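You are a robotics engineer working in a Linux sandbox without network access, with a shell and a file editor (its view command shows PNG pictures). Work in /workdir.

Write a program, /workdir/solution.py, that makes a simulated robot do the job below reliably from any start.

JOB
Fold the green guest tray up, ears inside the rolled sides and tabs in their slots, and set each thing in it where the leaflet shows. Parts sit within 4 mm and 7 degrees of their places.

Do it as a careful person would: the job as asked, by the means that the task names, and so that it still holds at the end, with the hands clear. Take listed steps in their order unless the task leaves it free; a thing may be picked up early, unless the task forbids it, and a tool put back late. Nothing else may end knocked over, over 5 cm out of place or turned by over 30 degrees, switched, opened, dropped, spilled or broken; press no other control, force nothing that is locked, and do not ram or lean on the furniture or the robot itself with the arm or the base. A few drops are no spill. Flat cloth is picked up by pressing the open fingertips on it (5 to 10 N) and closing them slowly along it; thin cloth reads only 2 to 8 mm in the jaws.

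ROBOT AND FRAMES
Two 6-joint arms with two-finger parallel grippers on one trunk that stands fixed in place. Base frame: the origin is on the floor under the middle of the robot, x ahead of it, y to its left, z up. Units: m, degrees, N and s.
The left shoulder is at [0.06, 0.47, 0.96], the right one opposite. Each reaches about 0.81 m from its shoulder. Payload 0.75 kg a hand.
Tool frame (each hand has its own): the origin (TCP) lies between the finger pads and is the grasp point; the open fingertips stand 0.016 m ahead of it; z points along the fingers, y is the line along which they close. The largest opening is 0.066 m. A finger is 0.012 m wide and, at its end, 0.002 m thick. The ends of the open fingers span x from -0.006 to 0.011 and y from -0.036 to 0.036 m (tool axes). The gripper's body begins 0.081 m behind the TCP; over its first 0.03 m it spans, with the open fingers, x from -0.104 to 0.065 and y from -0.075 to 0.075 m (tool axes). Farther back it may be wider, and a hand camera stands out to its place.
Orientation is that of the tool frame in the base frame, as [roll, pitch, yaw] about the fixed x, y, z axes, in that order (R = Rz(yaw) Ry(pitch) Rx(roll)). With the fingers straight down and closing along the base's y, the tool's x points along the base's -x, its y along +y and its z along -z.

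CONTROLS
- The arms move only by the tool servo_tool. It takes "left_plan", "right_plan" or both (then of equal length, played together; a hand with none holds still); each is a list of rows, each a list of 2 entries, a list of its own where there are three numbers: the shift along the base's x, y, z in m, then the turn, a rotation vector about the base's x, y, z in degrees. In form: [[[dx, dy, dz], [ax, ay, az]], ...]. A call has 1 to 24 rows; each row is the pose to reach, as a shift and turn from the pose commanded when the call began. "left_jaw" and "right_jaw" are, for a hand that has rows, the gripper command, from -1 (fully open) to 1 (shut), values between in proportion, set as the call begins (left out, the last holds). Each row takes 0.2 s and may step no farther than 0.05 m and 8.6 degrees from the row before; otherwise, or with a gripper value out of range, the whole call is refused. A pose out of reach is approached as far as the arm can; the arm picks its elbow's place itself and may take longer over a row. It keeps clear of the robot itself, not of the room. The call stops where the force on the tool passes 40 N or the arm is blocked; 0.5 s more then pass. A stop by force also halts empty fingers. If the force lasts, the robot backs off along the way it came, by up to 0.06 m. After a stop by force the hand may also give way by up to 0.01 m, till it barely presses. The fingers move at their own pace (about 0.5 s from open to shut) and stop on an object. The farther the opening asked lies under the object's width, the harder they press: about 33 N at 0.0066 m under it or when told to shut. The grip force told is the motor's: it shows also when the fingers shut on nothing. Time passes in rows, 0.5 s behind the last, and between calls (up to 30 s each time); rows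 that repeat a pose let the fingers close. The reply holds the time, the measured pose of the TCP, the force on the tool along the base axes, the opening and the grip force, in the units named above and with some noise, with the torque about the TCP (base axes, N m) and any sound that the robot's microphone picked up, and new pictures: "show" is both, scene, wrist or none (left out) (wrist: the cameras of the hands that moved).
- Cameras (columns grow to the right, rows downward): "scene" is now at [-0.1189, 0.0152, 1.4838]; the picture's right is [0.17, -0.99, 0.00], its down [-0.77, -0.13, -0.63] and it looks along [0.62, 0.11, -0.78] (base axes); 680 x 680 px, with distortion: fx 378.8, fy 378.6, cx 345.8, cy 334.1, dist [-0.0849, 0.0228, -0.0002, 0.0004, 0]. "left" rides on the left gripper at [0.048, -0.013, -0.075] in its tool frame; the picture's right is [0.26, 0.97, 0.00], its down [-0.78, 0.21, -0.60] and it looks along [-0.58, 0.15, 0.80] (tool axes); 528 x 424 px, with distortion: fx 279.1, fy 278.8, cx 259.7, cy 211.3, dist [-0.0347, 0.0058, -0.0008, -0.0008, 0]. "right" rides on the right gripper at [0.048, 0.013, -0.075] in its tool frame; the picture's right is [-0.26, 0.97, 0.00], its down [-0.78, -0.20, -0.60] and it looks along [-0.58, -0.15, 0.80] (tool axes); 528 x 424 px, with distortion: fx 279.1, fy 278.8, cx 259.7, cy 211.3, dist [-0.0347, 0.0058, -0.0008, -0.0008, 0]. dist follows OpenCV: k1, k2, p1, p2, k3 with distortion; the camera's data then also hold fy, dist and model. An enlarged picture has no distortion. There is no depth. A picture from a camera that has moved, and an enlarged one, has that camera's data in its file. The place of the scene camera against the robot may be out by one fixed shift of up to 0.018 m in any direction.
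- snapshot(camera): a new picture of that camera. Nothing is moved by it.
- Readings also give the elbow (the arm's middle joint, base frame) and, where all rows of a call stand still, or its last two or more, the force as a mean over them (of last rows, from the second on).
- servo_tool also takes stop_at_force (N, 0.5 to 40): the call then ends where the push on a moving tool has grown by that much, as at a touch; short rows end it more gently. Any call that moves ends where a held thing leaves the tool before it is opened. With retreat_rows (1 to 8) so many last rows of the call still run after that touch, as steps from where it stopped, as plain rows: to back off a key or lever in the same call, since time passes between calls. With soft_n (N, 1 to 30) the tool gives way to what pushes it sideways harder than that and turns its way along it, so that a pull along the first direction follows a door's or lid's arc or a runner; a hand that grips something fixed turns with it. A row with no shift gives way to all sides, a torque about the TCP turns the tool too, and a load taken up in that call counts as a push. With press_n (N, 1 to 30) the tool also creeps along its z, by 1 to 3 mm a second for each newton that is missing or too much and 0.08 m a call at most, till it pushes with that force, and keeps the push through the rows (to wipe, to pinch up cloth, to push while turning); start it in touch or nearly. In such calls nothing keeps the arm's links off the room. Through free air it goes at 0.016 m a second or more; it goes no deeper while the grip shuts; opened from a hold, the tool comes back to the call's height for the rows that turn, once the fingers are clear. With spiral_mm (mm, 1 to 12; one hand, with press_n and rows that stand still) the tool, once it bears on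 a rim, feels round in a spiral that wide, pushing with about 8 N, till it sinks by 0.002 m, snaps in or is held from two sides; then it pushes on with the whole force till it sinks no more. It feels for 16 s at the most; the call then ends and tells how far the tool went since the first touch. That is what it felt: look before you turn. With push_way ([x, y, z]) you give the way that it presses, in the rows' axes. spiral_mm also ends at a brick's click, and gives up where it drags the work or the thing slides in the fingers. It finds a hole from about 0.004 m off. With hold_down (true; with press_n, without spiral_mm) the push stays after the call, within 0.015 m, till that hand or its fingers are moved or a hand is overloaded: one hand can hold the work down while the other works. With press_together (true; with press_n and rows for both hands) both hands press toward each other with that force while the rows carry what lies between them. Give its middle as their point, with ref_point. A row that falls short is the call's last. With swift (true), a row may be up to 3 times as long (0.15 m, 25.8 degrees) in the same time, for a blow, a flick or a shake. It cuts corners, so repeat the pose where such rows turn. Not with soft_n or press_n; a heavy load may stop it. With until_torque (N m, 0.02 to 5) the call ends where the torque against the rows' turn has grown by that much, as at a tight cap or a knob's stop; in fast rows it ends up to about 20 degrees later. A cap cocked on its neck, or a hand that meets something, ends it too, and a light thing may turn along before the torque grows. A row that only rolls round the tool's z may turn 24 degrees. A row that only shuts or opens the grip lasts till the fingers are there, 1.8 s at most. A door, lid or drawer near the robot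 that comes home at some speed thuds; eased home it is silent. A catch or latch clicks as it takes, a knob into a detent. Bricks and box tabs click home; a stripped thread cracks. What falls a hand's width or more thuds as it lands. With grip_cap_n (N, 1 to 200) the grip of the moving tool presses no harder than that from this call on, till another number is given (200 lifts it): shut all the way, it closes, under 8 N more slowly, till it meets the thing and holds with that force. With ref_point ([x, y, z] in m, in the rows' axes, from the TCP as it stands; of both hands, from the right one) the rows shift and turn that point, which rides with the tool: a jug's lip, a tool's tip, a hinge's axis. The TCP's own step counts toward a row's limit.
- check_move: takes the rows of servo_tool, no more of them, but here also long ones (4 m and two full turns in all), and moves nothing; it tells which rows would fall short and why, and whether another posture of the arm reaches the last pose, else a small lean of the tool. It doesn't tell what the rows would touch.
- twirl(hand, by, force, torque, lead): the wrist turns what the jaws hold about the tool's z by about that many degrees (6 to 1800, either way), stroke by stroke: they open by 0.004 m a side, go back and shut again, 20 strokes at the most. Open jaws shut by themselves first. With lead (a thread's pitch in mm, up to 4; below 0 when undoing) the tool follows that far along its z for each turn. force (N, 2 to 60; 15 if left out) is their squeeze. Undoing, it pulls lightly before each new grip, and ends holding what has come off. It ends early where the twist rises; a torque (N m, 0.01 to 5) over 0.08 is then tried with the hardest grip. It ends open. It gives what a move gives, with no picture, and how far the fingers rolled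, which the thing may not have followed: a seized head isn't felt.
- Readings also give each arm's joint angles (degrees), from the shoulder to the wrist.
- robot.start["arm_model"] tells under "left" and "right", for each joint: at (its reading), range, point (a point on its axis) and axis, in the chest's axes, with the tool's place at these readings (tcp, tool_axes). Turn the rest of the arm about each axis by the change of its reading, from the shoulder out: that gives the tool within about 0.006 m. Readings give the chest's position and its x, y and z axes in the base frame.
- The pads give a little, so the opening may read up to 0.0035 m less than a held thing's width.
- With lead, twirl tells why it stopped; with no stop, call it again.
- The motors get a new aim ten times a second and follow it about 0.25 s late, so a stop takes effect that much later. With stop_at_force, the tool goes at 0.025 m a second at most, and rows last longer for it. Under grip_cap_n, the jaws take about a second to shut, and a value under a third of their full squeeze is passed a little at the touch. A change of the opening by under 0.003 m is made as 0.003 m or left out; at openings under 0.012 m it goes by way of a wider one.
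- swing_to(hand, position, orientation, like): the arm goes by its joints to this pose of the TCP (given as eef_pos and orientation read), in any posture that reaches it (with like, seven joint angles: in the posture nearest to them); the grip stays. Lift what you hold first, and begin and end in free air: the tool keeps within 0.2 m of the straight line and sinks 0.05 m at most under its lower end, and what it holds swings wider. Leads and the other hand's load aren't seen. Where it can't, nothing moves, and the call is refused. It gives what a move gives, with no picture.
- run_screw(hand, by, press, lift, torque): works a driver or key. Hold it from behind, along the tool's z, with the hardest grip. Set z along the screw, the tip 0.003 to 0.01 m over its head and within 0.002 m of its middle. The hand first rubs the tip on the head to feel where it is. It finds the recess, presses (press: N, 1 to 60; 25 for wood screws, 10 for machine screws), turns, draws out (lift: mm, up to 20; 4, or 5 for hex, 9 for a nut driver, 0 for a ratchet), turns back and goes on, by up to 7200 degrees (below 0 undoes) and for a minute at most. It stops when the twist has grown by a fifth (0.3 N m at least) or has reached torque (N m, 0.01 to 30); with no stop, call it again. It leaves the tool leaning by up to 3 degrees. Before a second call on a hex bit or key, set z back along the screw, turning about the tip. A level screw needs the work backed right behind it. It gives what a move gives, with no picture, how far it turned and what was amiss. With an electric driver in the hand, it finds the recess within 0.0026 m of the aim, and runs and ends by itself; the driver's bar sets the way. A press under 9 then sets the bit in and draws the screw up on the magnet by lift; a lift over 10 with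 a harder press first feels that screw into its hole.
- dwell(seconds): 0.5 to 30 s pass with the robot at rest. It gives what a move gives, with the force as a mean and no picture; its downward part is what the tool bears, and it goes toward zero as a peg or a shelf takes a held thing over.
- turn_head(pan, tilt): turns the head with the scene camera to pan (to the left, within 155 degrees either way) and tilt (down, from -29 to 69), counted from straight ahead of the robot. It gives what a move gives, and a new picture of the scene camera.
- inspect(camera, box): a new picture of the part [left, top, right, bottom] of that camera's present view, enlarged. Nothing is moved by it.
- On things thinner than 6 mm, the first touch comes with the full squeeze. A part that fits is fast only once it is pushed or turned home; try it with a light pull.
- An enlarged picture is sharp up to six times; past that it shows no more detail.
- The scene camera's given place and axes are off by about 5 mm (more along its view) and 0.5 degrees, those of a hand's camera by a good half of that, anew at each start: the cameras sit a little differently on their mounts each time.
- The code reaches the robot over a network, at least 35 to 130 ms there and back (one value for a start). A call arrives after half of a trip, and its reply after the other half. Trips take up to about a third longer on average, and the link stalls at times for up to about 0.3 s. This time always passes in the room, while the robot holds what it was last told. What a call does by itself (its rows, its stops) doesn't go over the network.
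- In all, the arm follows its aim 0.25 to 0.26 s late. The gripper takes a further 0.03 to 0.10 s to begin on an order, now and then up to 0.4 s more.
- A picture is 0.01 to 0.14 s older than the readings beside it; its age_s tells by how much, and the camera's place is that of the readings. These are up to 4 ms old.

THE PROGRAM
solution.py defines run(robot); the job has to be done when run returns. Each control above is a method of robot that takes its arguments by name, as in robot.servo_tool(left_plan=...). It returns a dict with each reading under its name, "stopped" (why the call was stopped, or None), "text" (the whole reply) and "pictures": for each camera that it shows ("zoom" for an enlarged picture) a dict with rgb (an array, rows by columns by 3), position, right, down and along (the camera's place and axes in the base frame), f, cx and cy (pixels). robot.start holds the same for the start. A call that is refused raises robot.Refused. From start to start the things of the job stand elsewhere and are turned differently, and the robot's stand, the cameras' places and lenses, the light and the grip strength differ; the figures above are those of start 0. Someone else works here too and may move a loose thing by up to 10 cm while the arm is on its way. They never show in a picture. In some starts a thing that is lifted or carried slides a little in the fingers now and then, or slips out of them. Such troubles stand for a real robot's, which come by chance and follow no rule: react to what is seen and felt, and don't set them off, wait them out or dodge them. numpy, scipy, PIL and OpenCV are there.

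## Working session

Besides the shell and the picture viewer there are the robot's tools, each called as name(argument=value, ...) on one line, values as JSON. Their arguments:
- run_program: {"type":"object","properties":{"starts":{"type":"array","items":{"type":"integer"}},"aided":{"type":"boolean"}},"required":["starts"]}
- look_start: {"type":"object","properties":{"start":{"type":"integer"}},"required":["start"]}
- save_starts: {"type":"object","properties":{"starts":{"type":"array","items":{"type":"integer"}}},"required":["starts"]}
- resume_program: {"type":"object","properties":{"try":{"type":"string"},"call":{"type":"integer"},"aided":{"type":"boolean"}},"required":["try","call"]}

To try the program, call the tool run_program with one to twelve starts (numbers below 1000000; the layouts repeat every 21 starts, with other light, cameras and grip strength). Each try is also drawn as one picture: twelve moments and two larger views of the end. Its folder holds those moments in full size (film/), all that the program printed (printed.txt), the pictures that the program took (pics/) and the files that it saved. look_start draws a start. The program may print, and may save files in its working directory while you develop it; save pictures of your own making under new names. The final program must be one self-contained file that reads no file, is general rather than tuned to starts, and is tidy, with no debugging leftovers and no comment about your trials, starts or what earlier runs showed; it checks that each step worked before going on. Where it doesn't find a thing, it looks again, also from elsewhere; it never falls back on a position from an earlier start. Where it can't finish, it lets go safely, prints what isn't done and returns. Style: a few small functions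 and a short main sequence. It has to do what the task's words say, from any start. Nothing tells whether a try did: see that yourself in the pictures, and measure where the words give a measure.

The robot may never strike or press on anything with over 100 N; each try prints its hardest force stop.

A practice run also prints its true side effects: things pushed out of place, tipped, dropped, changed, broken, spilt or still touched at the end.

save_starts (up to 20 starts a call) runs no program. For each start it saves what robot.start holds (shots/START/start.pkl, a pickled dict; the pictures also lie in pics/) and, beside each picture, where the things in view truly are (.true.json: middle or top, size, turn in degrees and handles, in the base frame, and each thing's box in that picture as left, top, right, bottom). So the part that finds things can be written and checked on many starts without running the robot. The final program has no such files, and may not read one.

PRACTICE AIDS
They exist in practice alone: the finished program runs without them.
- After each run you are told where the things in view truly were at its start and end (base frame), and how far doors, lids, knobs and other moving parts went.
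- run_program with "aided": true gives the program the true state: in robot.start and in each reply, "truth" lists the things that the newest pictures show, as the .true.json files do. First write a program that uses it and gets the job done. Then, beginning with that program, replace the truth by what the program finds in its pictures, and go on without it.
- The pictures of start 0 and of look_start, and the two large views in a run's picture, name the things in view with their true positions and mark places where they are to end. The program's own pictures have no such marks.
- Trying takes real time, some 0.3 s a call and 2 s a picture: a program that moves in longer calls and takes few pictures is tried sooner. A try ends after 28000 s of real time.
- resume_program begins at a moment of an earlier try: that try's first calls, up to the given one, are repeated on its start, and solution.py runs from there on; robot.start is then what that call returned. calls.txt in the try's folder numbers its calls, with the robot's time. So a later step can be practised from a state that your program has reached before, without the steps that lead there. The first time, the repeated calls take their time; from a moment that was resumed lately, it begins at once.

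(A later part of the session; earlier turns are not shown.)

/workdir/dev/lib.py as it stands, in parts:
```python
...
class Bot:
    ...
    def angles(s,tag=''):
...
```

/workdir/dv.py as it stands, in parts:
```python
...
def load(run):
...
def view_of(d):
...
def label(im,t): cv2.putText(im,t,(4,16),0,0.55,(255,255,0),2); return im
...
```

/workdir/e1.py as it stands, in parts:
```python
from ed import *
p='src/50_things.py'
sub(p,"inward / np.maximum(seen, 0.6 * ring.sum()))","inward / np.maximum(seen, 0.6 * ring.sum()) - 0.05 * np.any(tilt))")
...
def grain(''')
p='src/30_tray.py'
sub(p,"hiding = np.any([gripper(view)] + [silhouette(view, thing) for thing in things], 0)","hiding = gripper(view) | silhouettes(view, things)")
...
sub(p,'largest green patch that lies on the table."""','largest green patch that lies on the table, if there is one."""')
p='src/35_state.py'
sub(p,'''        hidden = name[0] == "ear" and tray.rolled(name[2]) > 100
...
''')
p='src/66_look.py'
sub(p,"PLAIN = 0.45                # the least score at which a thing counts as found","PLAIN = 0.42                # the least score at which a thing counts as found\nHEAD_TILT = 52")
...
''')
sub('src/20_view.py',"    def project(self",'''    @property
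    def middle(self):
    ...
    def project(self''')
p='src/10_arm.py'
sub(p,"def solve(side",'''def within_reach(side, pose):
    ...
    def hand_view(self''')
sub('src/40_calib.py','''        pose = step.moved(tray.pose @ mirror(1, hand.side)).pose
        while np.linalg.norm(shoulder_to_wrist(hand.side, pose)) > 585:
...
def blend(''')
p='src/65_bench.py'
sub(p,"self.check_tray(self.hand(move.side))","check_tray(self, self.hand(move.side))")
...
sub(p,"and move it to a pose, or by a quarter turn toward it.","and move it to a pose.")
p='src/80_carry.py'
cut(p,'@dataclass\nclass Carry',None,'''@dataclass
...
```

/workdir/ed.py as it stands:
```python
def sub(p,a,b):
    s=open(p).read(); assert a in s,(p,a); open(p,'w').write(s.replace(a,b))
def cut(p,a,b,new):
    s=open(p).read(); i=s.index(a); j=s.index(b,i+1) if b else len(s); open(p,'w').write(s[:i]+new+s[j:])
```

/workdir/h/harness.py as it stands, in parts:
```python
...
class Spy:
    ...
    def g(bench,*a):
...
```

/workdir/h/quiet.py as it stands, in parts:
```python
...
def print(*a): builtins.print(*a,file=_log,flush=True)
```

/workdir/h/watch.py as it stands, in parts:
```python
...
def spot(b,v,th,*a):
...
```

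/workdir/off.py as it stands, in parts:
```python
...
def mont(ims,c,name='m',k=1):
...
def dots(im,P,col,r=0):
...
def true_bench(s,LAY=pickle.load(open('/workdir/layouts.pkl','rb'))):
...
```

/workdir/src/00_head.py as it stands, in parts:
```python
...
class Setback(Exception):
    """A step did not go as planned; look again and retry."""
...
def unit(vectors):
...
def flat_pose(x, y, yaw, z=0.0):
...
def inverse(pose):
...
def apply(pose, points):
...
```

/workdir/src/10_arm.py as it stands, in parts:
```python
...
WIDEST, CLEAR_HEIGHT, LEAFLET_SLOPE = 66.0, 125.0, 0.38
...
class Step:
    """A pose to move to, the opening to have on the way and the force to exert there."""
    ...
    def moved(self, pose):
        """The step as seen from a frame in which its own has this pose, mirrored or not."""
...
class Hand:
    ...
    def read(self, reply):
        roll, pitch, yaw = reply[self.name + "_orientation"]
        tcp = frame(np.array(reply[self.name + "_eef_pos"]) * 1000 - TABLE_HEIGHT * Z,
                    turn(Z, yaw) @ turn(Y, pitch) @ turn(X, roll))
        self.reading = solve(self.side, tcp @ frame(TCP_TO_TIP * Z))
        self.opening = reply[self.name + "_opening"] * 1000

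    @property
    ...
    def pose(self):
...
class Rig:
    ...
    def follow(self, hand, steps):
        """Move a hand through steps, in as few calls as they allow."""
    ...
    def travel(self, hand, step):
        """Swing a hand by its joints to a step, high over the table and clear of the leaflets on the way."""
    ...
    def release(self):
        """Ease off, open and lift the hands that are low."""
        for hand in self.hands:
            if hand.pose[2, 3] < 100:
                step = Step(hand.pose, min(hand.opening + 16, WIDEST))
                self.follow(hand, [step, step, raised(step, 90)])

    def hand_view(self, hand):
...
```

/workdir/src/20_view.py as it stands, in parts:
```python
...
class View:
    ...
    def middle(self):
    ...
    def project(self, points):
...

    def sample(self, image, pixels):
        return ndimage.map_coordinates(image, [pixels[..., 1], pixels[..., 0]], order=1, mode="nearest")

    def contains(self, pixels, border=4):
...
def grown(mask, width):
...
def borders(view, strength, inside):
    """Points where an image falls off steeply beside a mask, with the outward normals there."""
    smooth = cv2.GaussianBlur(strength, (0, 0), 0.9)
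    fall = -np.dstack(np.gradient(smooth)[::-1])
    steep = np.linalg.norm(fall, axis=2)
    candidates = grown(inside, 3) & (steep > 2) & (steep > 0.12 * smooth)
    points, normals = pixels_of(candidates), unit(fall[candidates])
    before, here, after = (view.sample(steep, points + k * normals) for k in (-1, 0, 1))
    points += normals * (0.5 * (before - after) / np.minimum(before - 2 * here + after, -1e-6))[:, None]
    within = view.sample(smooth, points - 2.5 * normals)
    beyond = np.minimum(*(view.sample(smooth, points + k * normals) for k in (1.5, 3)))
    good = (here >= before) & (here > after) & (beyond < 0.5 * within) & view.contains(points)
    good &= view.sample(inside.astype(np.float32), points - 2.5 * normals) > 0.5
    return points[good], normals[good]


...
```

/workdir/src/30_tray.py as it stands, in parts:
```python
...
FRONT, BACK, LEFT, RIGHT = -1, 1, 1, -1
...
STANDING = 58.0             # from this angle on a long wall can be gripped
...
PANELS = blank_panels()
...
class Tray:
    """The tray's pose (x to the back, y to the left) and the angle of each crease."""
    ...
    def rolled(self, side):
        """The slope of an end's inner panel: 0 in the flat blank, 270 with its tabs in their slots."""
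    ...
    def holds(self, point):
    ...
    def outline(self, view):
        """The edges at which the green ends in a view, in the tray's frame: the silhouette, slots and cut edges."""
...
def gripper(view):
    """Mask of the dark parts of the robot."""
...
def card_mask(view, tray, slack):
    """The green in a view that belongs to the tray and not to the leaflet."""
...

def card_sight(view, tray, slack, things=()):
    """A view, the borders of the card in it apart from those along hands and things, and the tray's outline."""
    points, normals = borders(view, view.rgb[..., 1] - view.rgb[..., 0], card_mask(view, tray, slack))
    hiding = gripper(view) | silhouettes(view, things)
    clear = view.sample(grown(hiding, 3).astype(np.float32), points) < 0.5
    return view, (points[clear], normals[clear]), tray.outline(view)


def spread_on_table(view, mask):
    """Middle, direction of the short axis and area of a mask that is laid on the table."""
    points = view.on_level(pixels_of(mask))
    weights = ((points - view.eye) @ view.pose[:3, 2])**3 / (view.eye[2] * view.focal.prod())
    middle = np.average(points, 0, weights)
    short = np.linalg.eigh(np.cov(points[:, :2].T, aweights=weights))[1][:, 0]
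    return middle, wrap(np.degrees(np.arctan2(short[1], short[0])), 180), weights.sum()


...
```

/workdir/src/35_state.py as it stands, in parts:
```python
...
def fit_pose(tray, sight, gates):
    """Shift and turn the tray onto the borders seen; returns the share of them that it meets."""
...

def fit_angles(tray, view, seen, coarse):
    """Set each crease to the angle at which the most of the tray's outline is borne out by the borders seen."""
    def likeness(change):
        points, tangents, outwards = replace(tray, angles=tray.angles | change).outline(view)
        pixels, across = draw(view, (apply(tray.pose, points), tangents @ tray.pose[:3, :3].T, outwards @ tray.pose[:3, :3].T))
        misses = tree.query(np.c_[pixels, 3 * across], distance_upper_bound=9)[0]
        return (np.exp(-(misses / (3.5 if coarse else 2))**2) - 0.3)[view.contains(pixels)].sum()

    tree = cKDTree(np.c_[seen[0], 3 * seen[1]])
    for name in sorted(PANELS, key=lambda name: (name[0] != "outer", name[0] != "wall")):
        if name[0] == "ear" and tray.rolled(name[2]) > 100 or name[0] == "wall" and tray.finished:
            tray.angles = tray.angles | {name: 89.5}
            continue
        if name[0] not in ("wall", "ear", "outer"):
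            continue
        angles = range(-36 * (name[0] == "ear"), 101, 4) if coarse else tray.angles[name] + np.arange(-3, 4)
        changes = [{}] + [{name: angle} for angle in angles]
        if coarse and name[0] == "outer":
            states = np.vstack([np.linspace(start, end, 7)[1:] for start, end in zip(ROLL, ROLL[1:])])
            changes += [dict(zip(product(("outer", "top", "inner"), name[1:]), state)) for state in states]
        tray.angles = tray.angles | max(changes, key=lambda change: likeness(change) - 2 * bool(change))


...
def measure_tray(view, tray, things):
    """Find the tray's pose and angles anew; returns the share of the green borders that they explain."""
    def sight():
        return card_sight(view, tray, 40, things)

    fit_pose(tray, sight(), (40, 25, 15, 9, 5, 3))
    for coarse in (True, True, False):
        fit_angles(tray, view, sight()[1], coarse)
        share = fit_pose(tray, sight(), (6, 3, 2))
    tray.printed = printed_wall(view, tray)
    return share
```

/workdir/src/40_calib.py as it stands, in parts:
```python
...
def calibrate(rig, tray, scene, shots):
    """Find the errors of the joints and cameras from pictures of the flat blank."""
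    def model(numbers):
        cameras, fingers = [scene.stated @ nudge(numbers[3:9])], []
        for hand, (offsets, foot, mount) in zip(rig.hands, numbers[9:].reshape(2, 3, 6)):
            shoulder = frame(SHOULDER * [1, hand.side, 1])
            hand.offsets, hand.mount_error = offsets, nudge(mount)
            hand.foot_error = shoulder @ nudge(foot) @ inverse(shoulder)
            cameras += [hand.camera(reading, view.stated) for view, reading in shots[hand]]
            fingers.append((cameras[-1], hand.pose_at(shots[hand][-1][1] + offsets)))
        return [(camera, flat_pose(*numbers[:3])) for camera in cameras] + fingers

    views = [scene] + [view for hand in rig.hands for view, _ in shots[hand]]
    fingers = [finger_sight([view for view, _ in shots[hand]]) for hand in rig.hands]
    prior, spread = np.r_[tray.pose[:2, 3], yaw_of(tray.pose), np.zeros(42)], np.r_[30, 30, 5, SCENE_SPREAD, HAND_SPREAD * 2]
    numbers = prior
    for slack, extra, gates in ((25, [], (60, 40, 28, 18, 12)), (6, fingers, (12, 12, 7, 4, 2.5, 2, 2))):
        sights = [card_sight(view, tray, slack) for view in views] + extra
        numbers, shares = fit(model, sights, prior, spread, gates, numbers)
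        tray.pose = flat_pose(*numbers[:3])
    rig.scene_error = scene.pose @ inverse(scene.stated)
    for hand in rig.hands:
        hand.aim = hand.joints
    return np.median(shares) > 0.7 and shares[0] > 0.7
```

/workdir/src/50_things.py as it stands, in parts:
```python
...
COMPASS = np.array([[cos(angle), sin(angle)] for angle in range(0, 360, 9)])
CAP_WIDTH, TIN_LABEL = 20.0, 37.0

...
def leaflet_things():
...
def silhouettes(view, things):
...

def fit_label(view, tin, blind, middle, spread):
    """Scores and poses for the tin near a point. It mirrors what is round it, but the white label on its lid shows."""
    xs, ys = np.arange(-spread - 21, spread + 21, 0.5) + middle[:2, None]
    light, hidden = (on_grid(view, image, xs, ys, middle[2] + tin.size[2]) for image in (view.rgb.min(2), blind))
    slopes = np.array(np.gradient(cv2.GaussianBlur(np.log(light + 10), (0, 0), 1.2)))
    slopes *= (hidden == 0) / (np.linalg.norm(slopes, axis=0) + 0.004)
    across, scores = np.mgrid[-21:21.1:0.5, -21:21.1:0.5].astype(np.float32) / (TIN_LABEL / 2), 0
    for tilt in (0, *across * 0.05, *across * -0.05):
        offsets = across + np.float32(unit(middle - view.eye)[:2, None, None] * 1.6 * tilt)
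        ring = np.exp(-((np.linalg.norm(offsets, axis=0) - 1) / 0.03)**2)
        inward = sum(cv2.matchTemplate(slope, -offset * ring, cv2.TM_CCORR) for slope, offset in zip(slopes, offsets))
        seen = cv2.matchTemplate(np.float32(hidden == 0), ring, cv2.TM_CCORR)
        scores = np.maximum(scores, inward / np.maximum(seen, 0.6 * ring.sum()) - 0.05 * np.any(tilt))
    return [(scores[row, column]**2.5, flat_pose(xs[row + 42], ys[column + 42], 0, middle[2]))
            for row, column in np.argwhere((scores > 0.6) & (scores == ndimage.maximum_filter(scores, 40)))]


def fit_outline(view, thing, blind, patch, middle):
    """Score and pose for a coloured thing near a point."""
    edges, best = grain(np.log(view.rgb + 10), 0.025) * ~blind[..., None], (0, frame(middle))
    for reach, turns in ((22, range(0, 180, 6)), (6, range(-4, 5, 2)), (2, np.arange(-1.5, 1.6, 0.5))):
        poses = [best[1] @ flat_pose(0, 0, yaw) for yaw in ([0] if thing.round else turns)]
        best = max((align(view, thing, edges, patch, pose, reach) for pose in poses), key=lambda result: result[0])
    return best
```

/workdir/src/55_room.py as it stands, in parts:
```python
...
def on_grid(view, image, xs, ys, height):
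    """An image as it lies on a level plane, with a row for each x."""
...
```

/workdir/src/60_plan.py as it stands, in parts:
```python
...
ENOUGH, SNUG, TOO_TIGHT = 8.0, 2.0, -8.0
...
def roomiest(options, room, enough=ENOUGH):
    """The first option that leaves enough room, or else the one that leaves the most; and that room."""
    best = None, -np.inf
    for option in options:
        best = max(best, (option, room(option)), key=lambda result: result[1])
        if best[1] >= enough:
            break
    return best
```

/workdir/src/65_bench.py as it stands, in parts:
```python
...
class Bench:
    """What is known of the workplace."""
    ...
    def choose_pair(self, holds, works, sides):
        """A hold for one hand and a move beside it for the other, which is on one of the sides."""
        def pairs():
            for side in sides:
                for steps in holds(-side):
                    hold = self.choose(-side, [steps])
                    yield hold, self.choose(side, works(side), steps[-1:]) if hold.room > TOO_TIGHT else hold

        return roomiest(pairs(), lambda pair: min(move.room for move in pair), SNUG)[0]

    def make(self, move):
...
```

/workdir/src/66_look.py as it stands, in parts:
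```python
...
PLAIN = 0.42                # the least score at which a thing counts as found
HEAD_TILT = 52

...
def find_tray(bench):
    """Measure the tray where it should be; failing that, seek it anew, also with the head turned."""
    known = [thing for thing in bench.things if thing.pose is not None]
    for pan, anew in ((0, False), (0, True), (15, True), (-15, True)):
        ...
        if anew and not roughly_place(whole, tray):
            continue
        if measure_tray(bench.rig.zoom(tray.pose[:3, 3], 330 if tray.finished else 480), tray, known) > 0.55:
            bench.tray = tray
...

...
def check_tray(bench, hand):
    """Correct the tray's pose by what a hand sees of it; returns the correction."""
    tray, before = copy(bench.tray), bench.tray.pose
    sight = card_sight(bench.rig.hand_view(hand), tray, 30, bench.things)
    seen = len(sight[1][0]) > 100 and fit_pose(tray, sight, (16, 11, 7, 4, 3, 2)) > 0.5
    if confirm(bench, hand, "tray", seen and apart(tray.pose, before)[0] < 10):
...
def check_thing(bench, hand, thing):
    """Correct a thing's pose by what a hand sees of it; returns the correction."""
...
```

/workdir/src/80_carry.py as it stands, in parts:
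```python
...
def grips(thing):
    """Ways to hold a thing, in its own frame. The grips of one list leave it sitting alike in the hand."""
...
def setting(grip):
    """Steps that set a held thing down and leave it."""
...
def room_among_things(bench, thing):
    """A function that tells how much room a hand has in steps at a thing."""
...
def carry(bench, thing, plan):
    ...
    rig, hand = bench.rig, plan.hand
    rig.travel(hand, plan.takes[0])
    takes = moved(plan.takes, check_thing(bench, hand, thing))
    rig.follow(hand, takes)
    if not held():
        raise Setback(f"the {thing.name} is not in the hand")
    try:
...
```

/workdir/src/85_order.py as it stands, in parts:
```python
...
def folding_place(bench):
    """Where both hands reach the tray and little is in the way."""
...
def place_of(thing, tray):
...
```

View /workdir/pics/m.png

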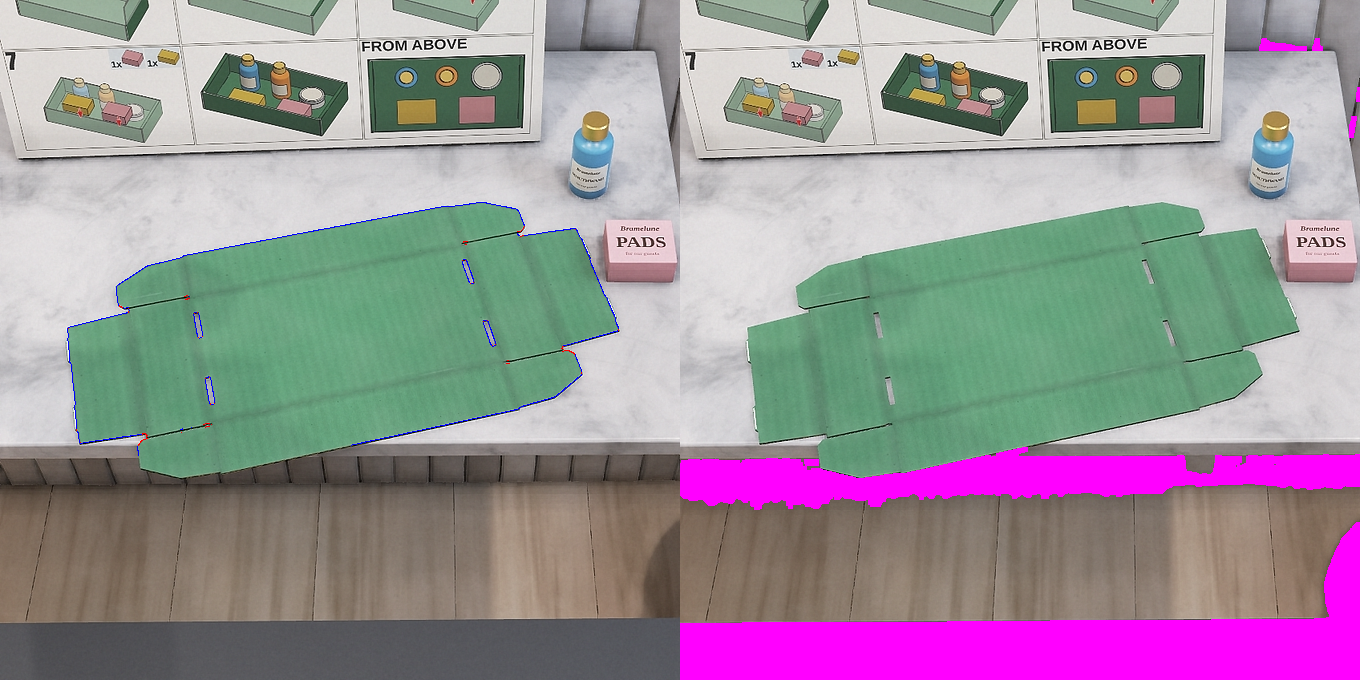

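```bash
cd /workdir && python3 - <<'E'
from ed import *
cut('src/30_tray.py',"def card_sight","def spread_on_table",'''def card_sight(view, tray, slack, hidden):
    """A view, the borders of the card in it apart from those along what hides it, and the tray's outline."""
    points, normals = borders(view, view.rgb[..., 1] - view.rgb[..., 0], card_mask(view, tray, slack))
    clear = ~view.sample(grown(hidden, 3), points, 0)
    return view, (points[clear], normals[clear]), tray.outline(view)


''')
sub('src/20_view.py','''    def sample(self, image, pixels):
        return ndimage.map_coordinates(image, [pixels[..., 1], pixels[..., 0]], order=1, mode="nearest")''','''    def sample(self, image, pixels, order=1):
        return ndimage.map_coordinates(image, [pixels[..., 1], pixels[..., 0]], order=order, mode="nearest")''')
sub('src/20_view.py',"view.sample(inside.astype(np.float32), points - 2.5 * normals) > 0.5","view.sample(inside, points - 2.5 * normals, 0)")
sub('src/40_calib.py',"card_sight(view, tray, slack) for view","card_sight(view, tray, slack, gripper(view)) for view")
sub('src/35_state.py',"def fit_angles(tray, view, seen, coarse):","def fit_angles(tray, view, seen, hidden, coarse):")
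sub('src/35_state.py',"[view.contains(pixels)].sum()","[view.contains(pixels) & ~view.sample(hidden, pixels, 0)].sum()")
sub('src/35_state.py','''        return card_sight(view, tray, 40, things)

''','''        return card_sight(view, tray, 40, hidden)

    hidden = silhouettes(view, things)
''')
sub('src/35_state.py',"sight()[1], coarse)","sight()[1], hidden, coarse)")
sub('src/35_state.py','''        if name[0] not in ("wall", "ear", "outer"):''','''        if name[0] not in ("wall", "ear", "outer") or name[0] == "ear" and tray.angles["wall", name[1]] < STANDING:''')
sub('src/66_look.py','''    tray, before = copy(bench.tray), bench.tray.pose
    sight = card_sight(bench.rig.hand_view(hand), tray, 30, bench.things)
    seen = len(sight[1][0]) > 100 and fit_pose(tray, sight, (16, 11, 7, 4, 3, 2)) > 0.5''','''    tray, before, view = copy(bench.tray), bench.tray.pose, bench.rig.hand_view(hand)
    sight = card_sight(view, tray, 30, gripper(view) | silhouettes(view, bench.things))
    seen = len(sight[1][0]) > 100 and fit_pose(tray, sight, (16, 11, 7, 4, 3, 2)) > MATCHING''')
sub('src/66_look.py',"tray, known) > 0.55:","tray, known) > MATCHING:")
sub('src/66_look.py',"HEAD_TILT = 52","MATCHING = 0.45             # the least share of the green borders that the tray has to account for\nHEAD_TILT = 52")
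cut('src/60_plan.py',"    best = None, -np.inf","    return best",'''    best = None, -np.inf
    for option in options:
        spare = room(option)
        if best[0] is None or spare > best[1]:
            best = option, spare
        if spare >= enough:
            break
''')
sub('src/65_bench.py','''        return roomiest(pairs(), lambda pair: min(move.room for move in pair), SNUG)[0]
''','''        pair, room = roomiest(pairs(), lambda pair: min(move.room for move in pair), SNUG)
        if room <= TOO_TIGHT:
            raise Setback("there is no room for the hands")
        return pair
''')
sub('src/10_arm.py','''        self.opening = reply[self.name + "_opening"] * 1000
''','''        self.opening, self.gripping = reply[self.name + "_opening"] * 1000, reply[self.name + "_grip_force"] > 2
''')
sub('src/10_arm.py','''        """Ease off, open and lift the hands that are low."""
        for hand in self.hands:
            if hand.pose[2, 3] < 100:
                step = Step(hand.pose, min(hand.opening + 16, WIDEST))''','''        """Ease off, let go and lift the hands that are low."""
        for hand in self.hands:
            if hand.pose[2, 3] < 100:
                step = Step(hand.pose, min(hand.opening + 14 * hand.gripping, WIDEST))''')
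sub('src/80_carry.py','''    rig.travel(hand, plan.takes[0])
    takes = moved(plan.takes, check_thing(bench, hand, thing))
    rig.follow(hand, takes)
''','''    rig.travel(hand, plan.takes[0])
    rig.follow(hand, plan.takes[1:2])
    takes = moved(plan.takes, check_thing(bench, hand, thing))
    rig.follow(hand, takes[1:])
''')
E
cat > t56.py <<'E'
exec(open('dv.py').read())
for s,flip in ((2,FRONT),(11,FRONT),(7,FRONT),(13,BACK),(4,FRONT)):
    b=true_bench(s); b.tray.pose=folding_place(b); b.tray.printed=flip; b.tray.angles={k:90*(k!='base') for k in PANELS}
    for t in b.things: t.pose=flat_pose(900,0,0)
    for th in b.things:
        G=place_of(th,b.tray); room=room_among_things(b,th); o=''
        for hand in b.rig.hands:
            o+=' |'+hand.name[0]
            for k,alike in enumerate(grips(th)):
                r=roomiest((setting(g.moved(G)) for g in alike),lambda st:room(hand,st))[1]
                o+=' %d'%r if r>-8 else ' .'
        print(s,th.name[-6:],o); th.pose=G
E
python3 t56.py
```

```text
2 lm tin  |l . . . 3 4 6 5 4 5 0 |r 5 5 5 7 6 6 5 4 5 0
2 lotion  |l . 8 8 8 8 8 8 8 8 8 |r . 8 8 8 8 8 8 8 8 8
2 thwash  |l 8 8 8 8 8 8 8 8 8 8 |r . . . 6 6 8 8 8 8 8
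2 ad box  |l . . 1 -2 2 -3 0 -7 0 -6 0 -7 0 -7 0 -7 0 -7 0 -7 |r 8 0 7 0 3 0 0 -1 0 -1 0 -1 0 -1 0 -1 0 -1 0 -1
2 t soap  |l 8 -2 7 -2 3 -2 0 -2 0 -3 0 -2 0 -2 0 -1 0 -2 0 -1 |r . . 1 -2 2 -3 0 -5 0 -5 0 -5 0 -5 0 -5 0 -5 0 -6
11 lm tin  |l 5 5 5 7 6 6 5 4 5 0 |r -5 4 4 3 3 4 3 3 3 0
11 lotion  |l 8 8 8 8 8 8 8 8 8 8 |r . . . 7 6 8 8 8 8 8
11 thwash  |l 8 8 8 8 8 8 8 8 8 8 |r . . . . . -6 -4 2 2 3
11 ad box  |l 8 0 7 0 3 0 0 -1 0 -1 0 -1 . -1 0 -7 . -7 0 -7 |r 4 0 6 0 3 0 0 -1 0 -1 0 -1 . -1 0 -1 . -1 0 -1
11 t soap  |l 8 -2 7 -2 3 -2 0 -2 0 -3 0 -2 . -2 0 -1 . -2 0 -1 |r . . . . . . . -5 . -5 . -5 . -5 . -5 . -5 . -6
7 lm tin  |l . . . . . -5 -3 0 2 0 |r 5 5 5 7 6 6 5 4 5 0
7 lotion  |l . . . 6 6 8 8 8 8 8 |r 8 8 8 8 8 8 8 8 8 8
7 thwash  |l . 8 8 8 8 8 8 8 8 8 |r . 8 8 8 8 8 8 8 8 8
7 ad box  |l . . . . . . . -7 . -6 . -7 . -7 . -7 . -7 . -7 |r 8 0 7 0 3 0 0 -1 0 -1 0 -1 0 -1 0 -1 0 -1 0 -1
7 t soap  |l 3 -2 6 -2 3 -2 0 -2 0 -3 0 -2 0 -2 0 -1 0 -2 0 -1 |r 8 -2 6 -2 3 -2 0 -5 0 -5 0 -5 0 -5 0 -5 0 -5 0 -6
13 lm tin  |l 5 5 5 7 6 6 5 1 0 0 |r . . -5 0 0 0 0 0 0 0
13 lotion  |l 8 8 8 8 8 8 8 8 8 8 |r 0 8 8 8 8 8 8 8 8 8
13 thwash  |l 8 8 8 8 8 8 8 8 5 8 |r 8 8 8 8 8 8 8 8 8 8
13 ad box  |l 8 0 7 0 3 0 0 -1 0 -1 -1 -1 -3 -1 . -1 . -1 . -1 |r . . . . . . . -7 . -6 . -7 . -7 . -7 . -7 . -7
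13 t soap  |l 4 -2 7 -2 2 -3 -1 -5 -7 -5 . -5 . -5 . -5 . -5 . -6 |r 5 -2 7 -2 2 -2 -1 -2 -7 -3 . -2 . -2 . -1 . -2 . -1
4 lm tin  |l 5 5 5 7 6 6 5 4 5 0 |r . 3 4 3 3 3 3 3 3 0
4 lotion  |l 8 8 8 8 8 8 8 8 8 8 |r . . . 6 4 8 8 8 8 8
4 thwash  |l 8 8 8 8 8 8 8 8 8 8 |r . . . . . . -7 2 0 3
4 ad box  |l 8 0 7 0 3 0 0 -1 0 -1 0 -7 0 -7 0 -7 -7 -7 0 -7 |r 3 0 6 0 3 0 0 -1 0 -1 0 -1 0 -1 0 -1 -7 -1 0 -1
4 t soap  |l 8 -2 7 -2 3 -2 0 -2 0 -3 0 -2 0 -2 0 -1 -7 -2 0 -1 |r . . . . . . . -5 . -5 . -5 . -5 . -5 . -5 . -6
```

```bash
cd /workdir && cat > t57.py <<'E'
exec(open('dv.py').read())
ims=[]; done=set()
for d in load(sys.argv[1]):
    if d['kind']!='tile': continue
    t=Tray(*d['belief']); P=d['believed']['lip balm tin']; v=view_of(d)
    if not t.holds(P[:3,3]) or not t.rolled(1)>240 or not v.contains(v.project(P[:3,3]),50) or d['run'] in done: continue
    done.add(d['run']); T=d['things']['lip balm tin']; TT=d['tray'][0]
    print(d['run'],P[:3,3],T[:3,3],(inverse(t.pose)@P-inverse(TT)@T)[:3,3])
    c=P[:3,3]+15*Z; u=v.project(c); k=5; w=45
    im=cv2.warpAffine(v.rgb,np.array([[k,0,k*(w-u[0])],[0,k,k*(w-u[1])]]),(2*w*k,)*2,flags=cv2.INTER_CUBIC)
    for r,z,col in ((18.5,20,(255,0,0)),(21.5,0,(0,0,255)),(21.5,19,(0,0,255))):
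        dots(im,(v.project(apply(P,np.c_[COMPASS*r,[z]*40]))-u+w)*k,col,1)
    ims.append(im)
mont(ims,3)
E
python3 t57.py 068
```

```text
068_start11 [403.04  37.07   1.6 ] [402.57  36.97   2.  ] [ 0.63 -0.43 -0.4 ]
068_start13 [361.29 100.23   1.6 ] [360.19  99.92   2.  ] [ 2.36  0.37 -0.4 ]
068_start4 [415.04  27.53   1.6 ] [414.14  27.05   2.  ] [ 1.88 -0.08 -0.4 ]
068_start7 [ 444.69 -114.11    1.6 ] [ 443.96 -114.14    2.  ] [ 1.85 -0.12 -0.4 ]
068_start9 [414.87  -9.38   1.6 ] [415.07 -10.04   2.  ] [ 0.68 -0.32 -0.4 ]
```

View /workdir/pics/m.png

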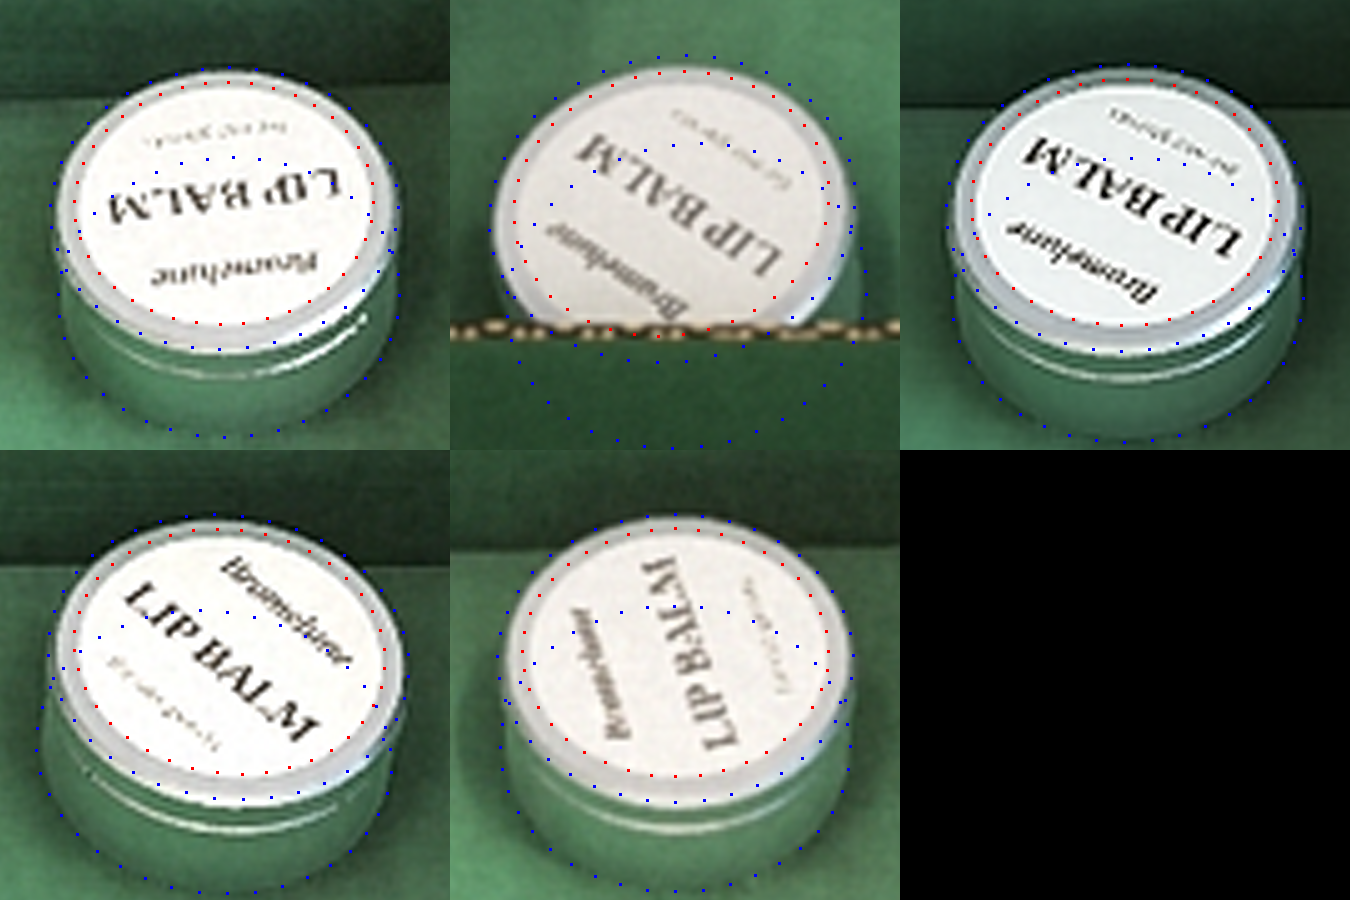

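```bash
cd /workdir && cat > t58.py <<'E'
exec(open('dv.py').read())
S=[]; done={}
for d in load('067')+load('068'):
    P=d['believed']['lip balm tin']; v=view_of(d); t=Tray(*d['belief'])
    if d['kind']=='tile' and v.contains(v.project(P[:3,3]),50):
        k=(d['run'],t.holds(P[:3,3])); done[k]=done.get(k,0)+1
        if done[k] in (1,3): S.append(('tray' if k[1] else 'table',d))
    if d['kind']=='thing' and 'tin' in d['extra'][1]: S.append(('hand',d))
def one(a):
    global TIN_LABEL
    i,TIN_LABEL=a; kind,d=S[i]; v=view_of(d); things=leaflet_things()
    for t in things: t.pose=d['believed'][t.name]
    b=Bench(None,Tray(*d['belief']),things,*d['room']); th=things[0]
    sc,P=spot(b,v,th,things[1:],th.pose[:3,3],30,grown(gripper(v),2) if kind=='hand' else False)
    return np.r_[sc,(P-d['things'][th.name])[:2,3]]
from multiprocessing import Pool
for L in eval(sys.argv[1]):
    with Pool(2) as p: R=np.array(p.map(one,[(i,L) for i in range(len(S))]))
    for kind in ('table','tray','hand'):
        r=R[[s[0]==kind for s in S]]; print(L,kind,len(r),'mean',r.mean(0),'sd',r.std(0),'min',np.sort(r[:,0])[:4], r[:,1] if kind=='tray' else '')
E
python3 t58.py "(35.5,36,36.5,37)"
```

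```text
35.5 table 26 mean [ 0.87 -0.46 -0.13] sd [0.05 1.62 0.61] min [0.74 0.76 0.8  0.8 ] 
35.5 tray 10 mean [ 0.78 -0.16  0.16] sd [0.07 0.47 0.23] min [0.64 0.69 0.76 0.77] [-0.03 -0.03  0.1   0.1   0.4   0.4  -0.27 -0.37 -0.7  -1.21]
35.5 hand 9 mean [ 0.15 -0.36 -0.85] sd [0.17 1.5  0.98] min [0. 0. 0. 0.] 
36 table 26 mean [ 0.88 -0.46 -0.13] sd [0.05 1.62 0.61] min [0.72 0.73 0.82 0.83] 
36 tray 10 mean [ 0.8  -0.11  0.16] sd [0.07 0.48 0.23] min [0.66 0.71 0.78 0.79] [-0.03 -0.03  0.1   0.1   0.4   0.4  -0.27  0.13 -0.7  -1.21]
36 hand 9 mean [ 0.25 -0.36 -0.74] sd [0.22 1.5  1.02] min [0. 0. 0. 0.] 
36.5 table 26 mean [ 0.86 -0.5  -0.13] sd [0.05 1.67 0.61] min [0.7  0.71 0.81 0.82] 
36.5 tray 10 mean [0.79 0.09 0.16] sd [0.06 0.5  0.23] min [0.66 0.71 0.78 0.78] [-0.03 -0.03  0.1   1.1   0.4   0.4   0.23  0.13 -0.7  -0.71]
36.5 hand 9 mean [ 0.39 -0.3  -0.8 ] sd [0.22 1.48 1.04] min [0.   0.   0.39 0.4 ] 
37 table 26 mean [ 0.79 -0.5  -0.11] sd [0.06 1.67 0.6 ] min [0.62 0.63 0.76 0.76] 
37 tray 10 mean [0.79 0.59 0.26] sd [0.04 0.48 0.33] min [0.7  0.74 0.77 0.78] [ 0.47  0.97  1.1   1.1   0.9   0.9   0.23  0.63 -0.2  -0.21]
37 hand 9 mean [ 0.46 -0.3  -0.74] sd [0.25 1.48 1.13] min [0.   0.   0.51 0.52] 
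```

```bash
cd /workdir && cat > t59.py <<'E'
exec(open('dv.py').read())
ims=[]
for d in load('068'):
    if d['kind']=='thing' and 'tin' in d['extra'][1]:
        v=view_of(d); P=d['believed']['lip balm tin']; r=np.arange(-26,26,0.125)
        im=np.dstack([on_grid(v,v.rgb[...,c],P[0,3]+r,P[1,3]+r,P[2,3]+20) for c in range(3)])
        for R,col in ((18,(255,0,0)),(21.5,(0,0,255))): dots(im,(COMPASS*R+26)*8,col,1)
        ims.append(label(im,'%s %d d%.0f'%(d['run'],d['n'],np.linalg.norm(v.eye-P[:3,3]))))
mont(ims,4)
E
python3 t59.py
```

```text
(no output)
```

View /workdir/pics/m.png

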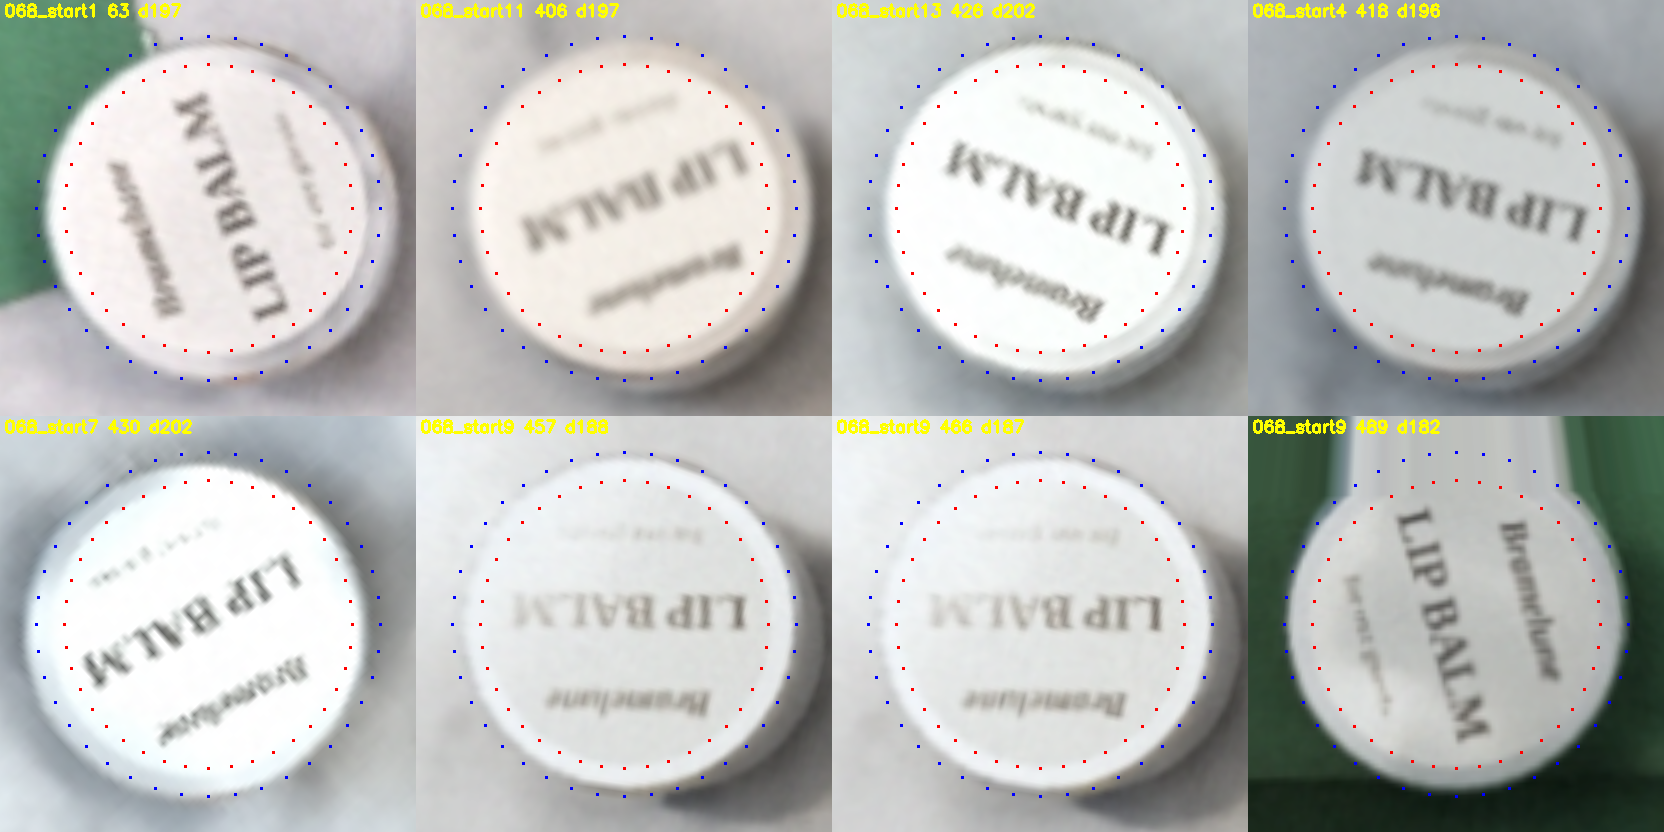

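```bash
cd /workdir && python3 - <<'E'
from ed import *
sub('src/50_things.py',"CAP_WIDTH, TIN_LABEL = 20.0, 37.0","CAP_WIDTH, TIN_LABEL, TIN_LID = 20.0, 36.0, 40.6")
cut('src/50_things.py',"def fit_label","def fit_outline",'''def fit_label(view, tin, blind, middle, spread):
    """Scores and poses for the tin near a point.

    It mirrors what is round it, but its white label shows, also if it is tilted; from above, the whole lid is as light.
    """
    xs, ys = np.arange(-spread - 23, spread + 23, 0.5) + middle[:2, None]
    light, hidden = (on_grid(view, image, xs, ys, middle[2] + tin.size[2]) for image in (view.rgb.min(2), blind))
    slopes = np.array(np.gradient(cv2.GaussianBlur(np.log(light + 10), (0, 0), 1.2)))
    slopes *= (hidden == 0) / (np.linalg.norm(slopes, axis=0) + 0.004)
    across, slant, scores = np.mgrid[-23:23.1:0.5, -23:23.1:0.5], unit(middle - view.eye)[:2, None, None], 0
    discs = [((across + slant * rise) / TIN_LABEL, 0.05 * np.any(rise)) for rise in (0, *across * 0.08, *across * -0.08)]
    for offsets, doubt in discs + [(across / TIN_LID, 0)] * int(np.linalg.norm(slant) < 0.5):
        ring = np.float32(np.exp(-((2 * np.linalg.norm(offsets, axis=0) - 1) / 0.03)**2))
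        inward = sum(cv2.matchTemplate(slope, np.float32(-2 * offset * ring), cv2.TM_CCORR) for slope, offset in zip(slopes, offsets))
        seen = cv2.matchTemplate(np.float32(hidden == 0), ring, cv2.TM_CCORR)
        scores = np.maximum(scores, inward / np.maximum(seen, 0.6 * ring.sum()) - doubt)
    return [(scores[row, column]**2.5, flat_pose(xs[row + 46], ys[column + 46], 0, middle[2]))
            for row, column in np.argwhere((scores > 0.6) & (scores == ndimage.maximum_filter(scores, 40)))]


''')
E
sed -i 's/global TIN_LABEL/global TIN_LID/; s/i,TIN_LABEL=a/i,TIN_LID=a/' t58.py; python3 t58.py "(40,40.6,41.2)"
```

```text
40 table 26 mean [ 0.88 -0.46 -0.13] sd [0.05 1.62 0.61] min [0.72 0.73 0.82 0.83] 
40 tray 10 mean [ 0.8  -0.11  0.16] sd [0.07 0.48 0.23] min [0.66 0.71 0.78 0.79] [-0.03 -0.03  0.1   0.1   0.4   0.4  -0.27  0.13 -0.7  -1.21]
40 hand 9 mean [ 0.76 -0.14 -0.58] sd [0.06 1.43 1.14] min [0.7  0.7  0.72 0.72] 
40.6 table 26 mean [ 0.88 -0.46 -0.13] sd [0.05 1.62 0.61] min [0.72 0.73 0.82 0.83] 
40.6 tray 10 mean [ 0.8  -0.11  0.16] sd [0.07 0.48 0.23] min [0.66 0.71 0.78 0.79] [-0.03 -0.03  0.1   0.1   0.4   0.4  -0.27  0.13 -0.7  -1.21]
40.6 hand 9 mean [ 0.77 -0.14 -0.24] sd [0.08 1.43 1.44] min [0.66 0.68 0.73 0.73] 
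41.2 table 26 mean [ 0.88 -0.46 -0.13] sd [0.05 1.62 0.61] min [0.72 0.73 0.82 0.83] 
41.2 tray 10 mean [ 0.8  -0.11  0.16] sd [0.07 0.48 0.23] min [0.66 0.71 0.78 0.79] [-0.03 -0.03  0.1   0.1   0.4   0.4  -0.27  0.13 -0.7  -1.21]
41.2 hand 9 mean [0.78 0.08 0.2 ] sd [0.09 1.64 0.71] min [0.67 0.68 0.7  0.72] 
```

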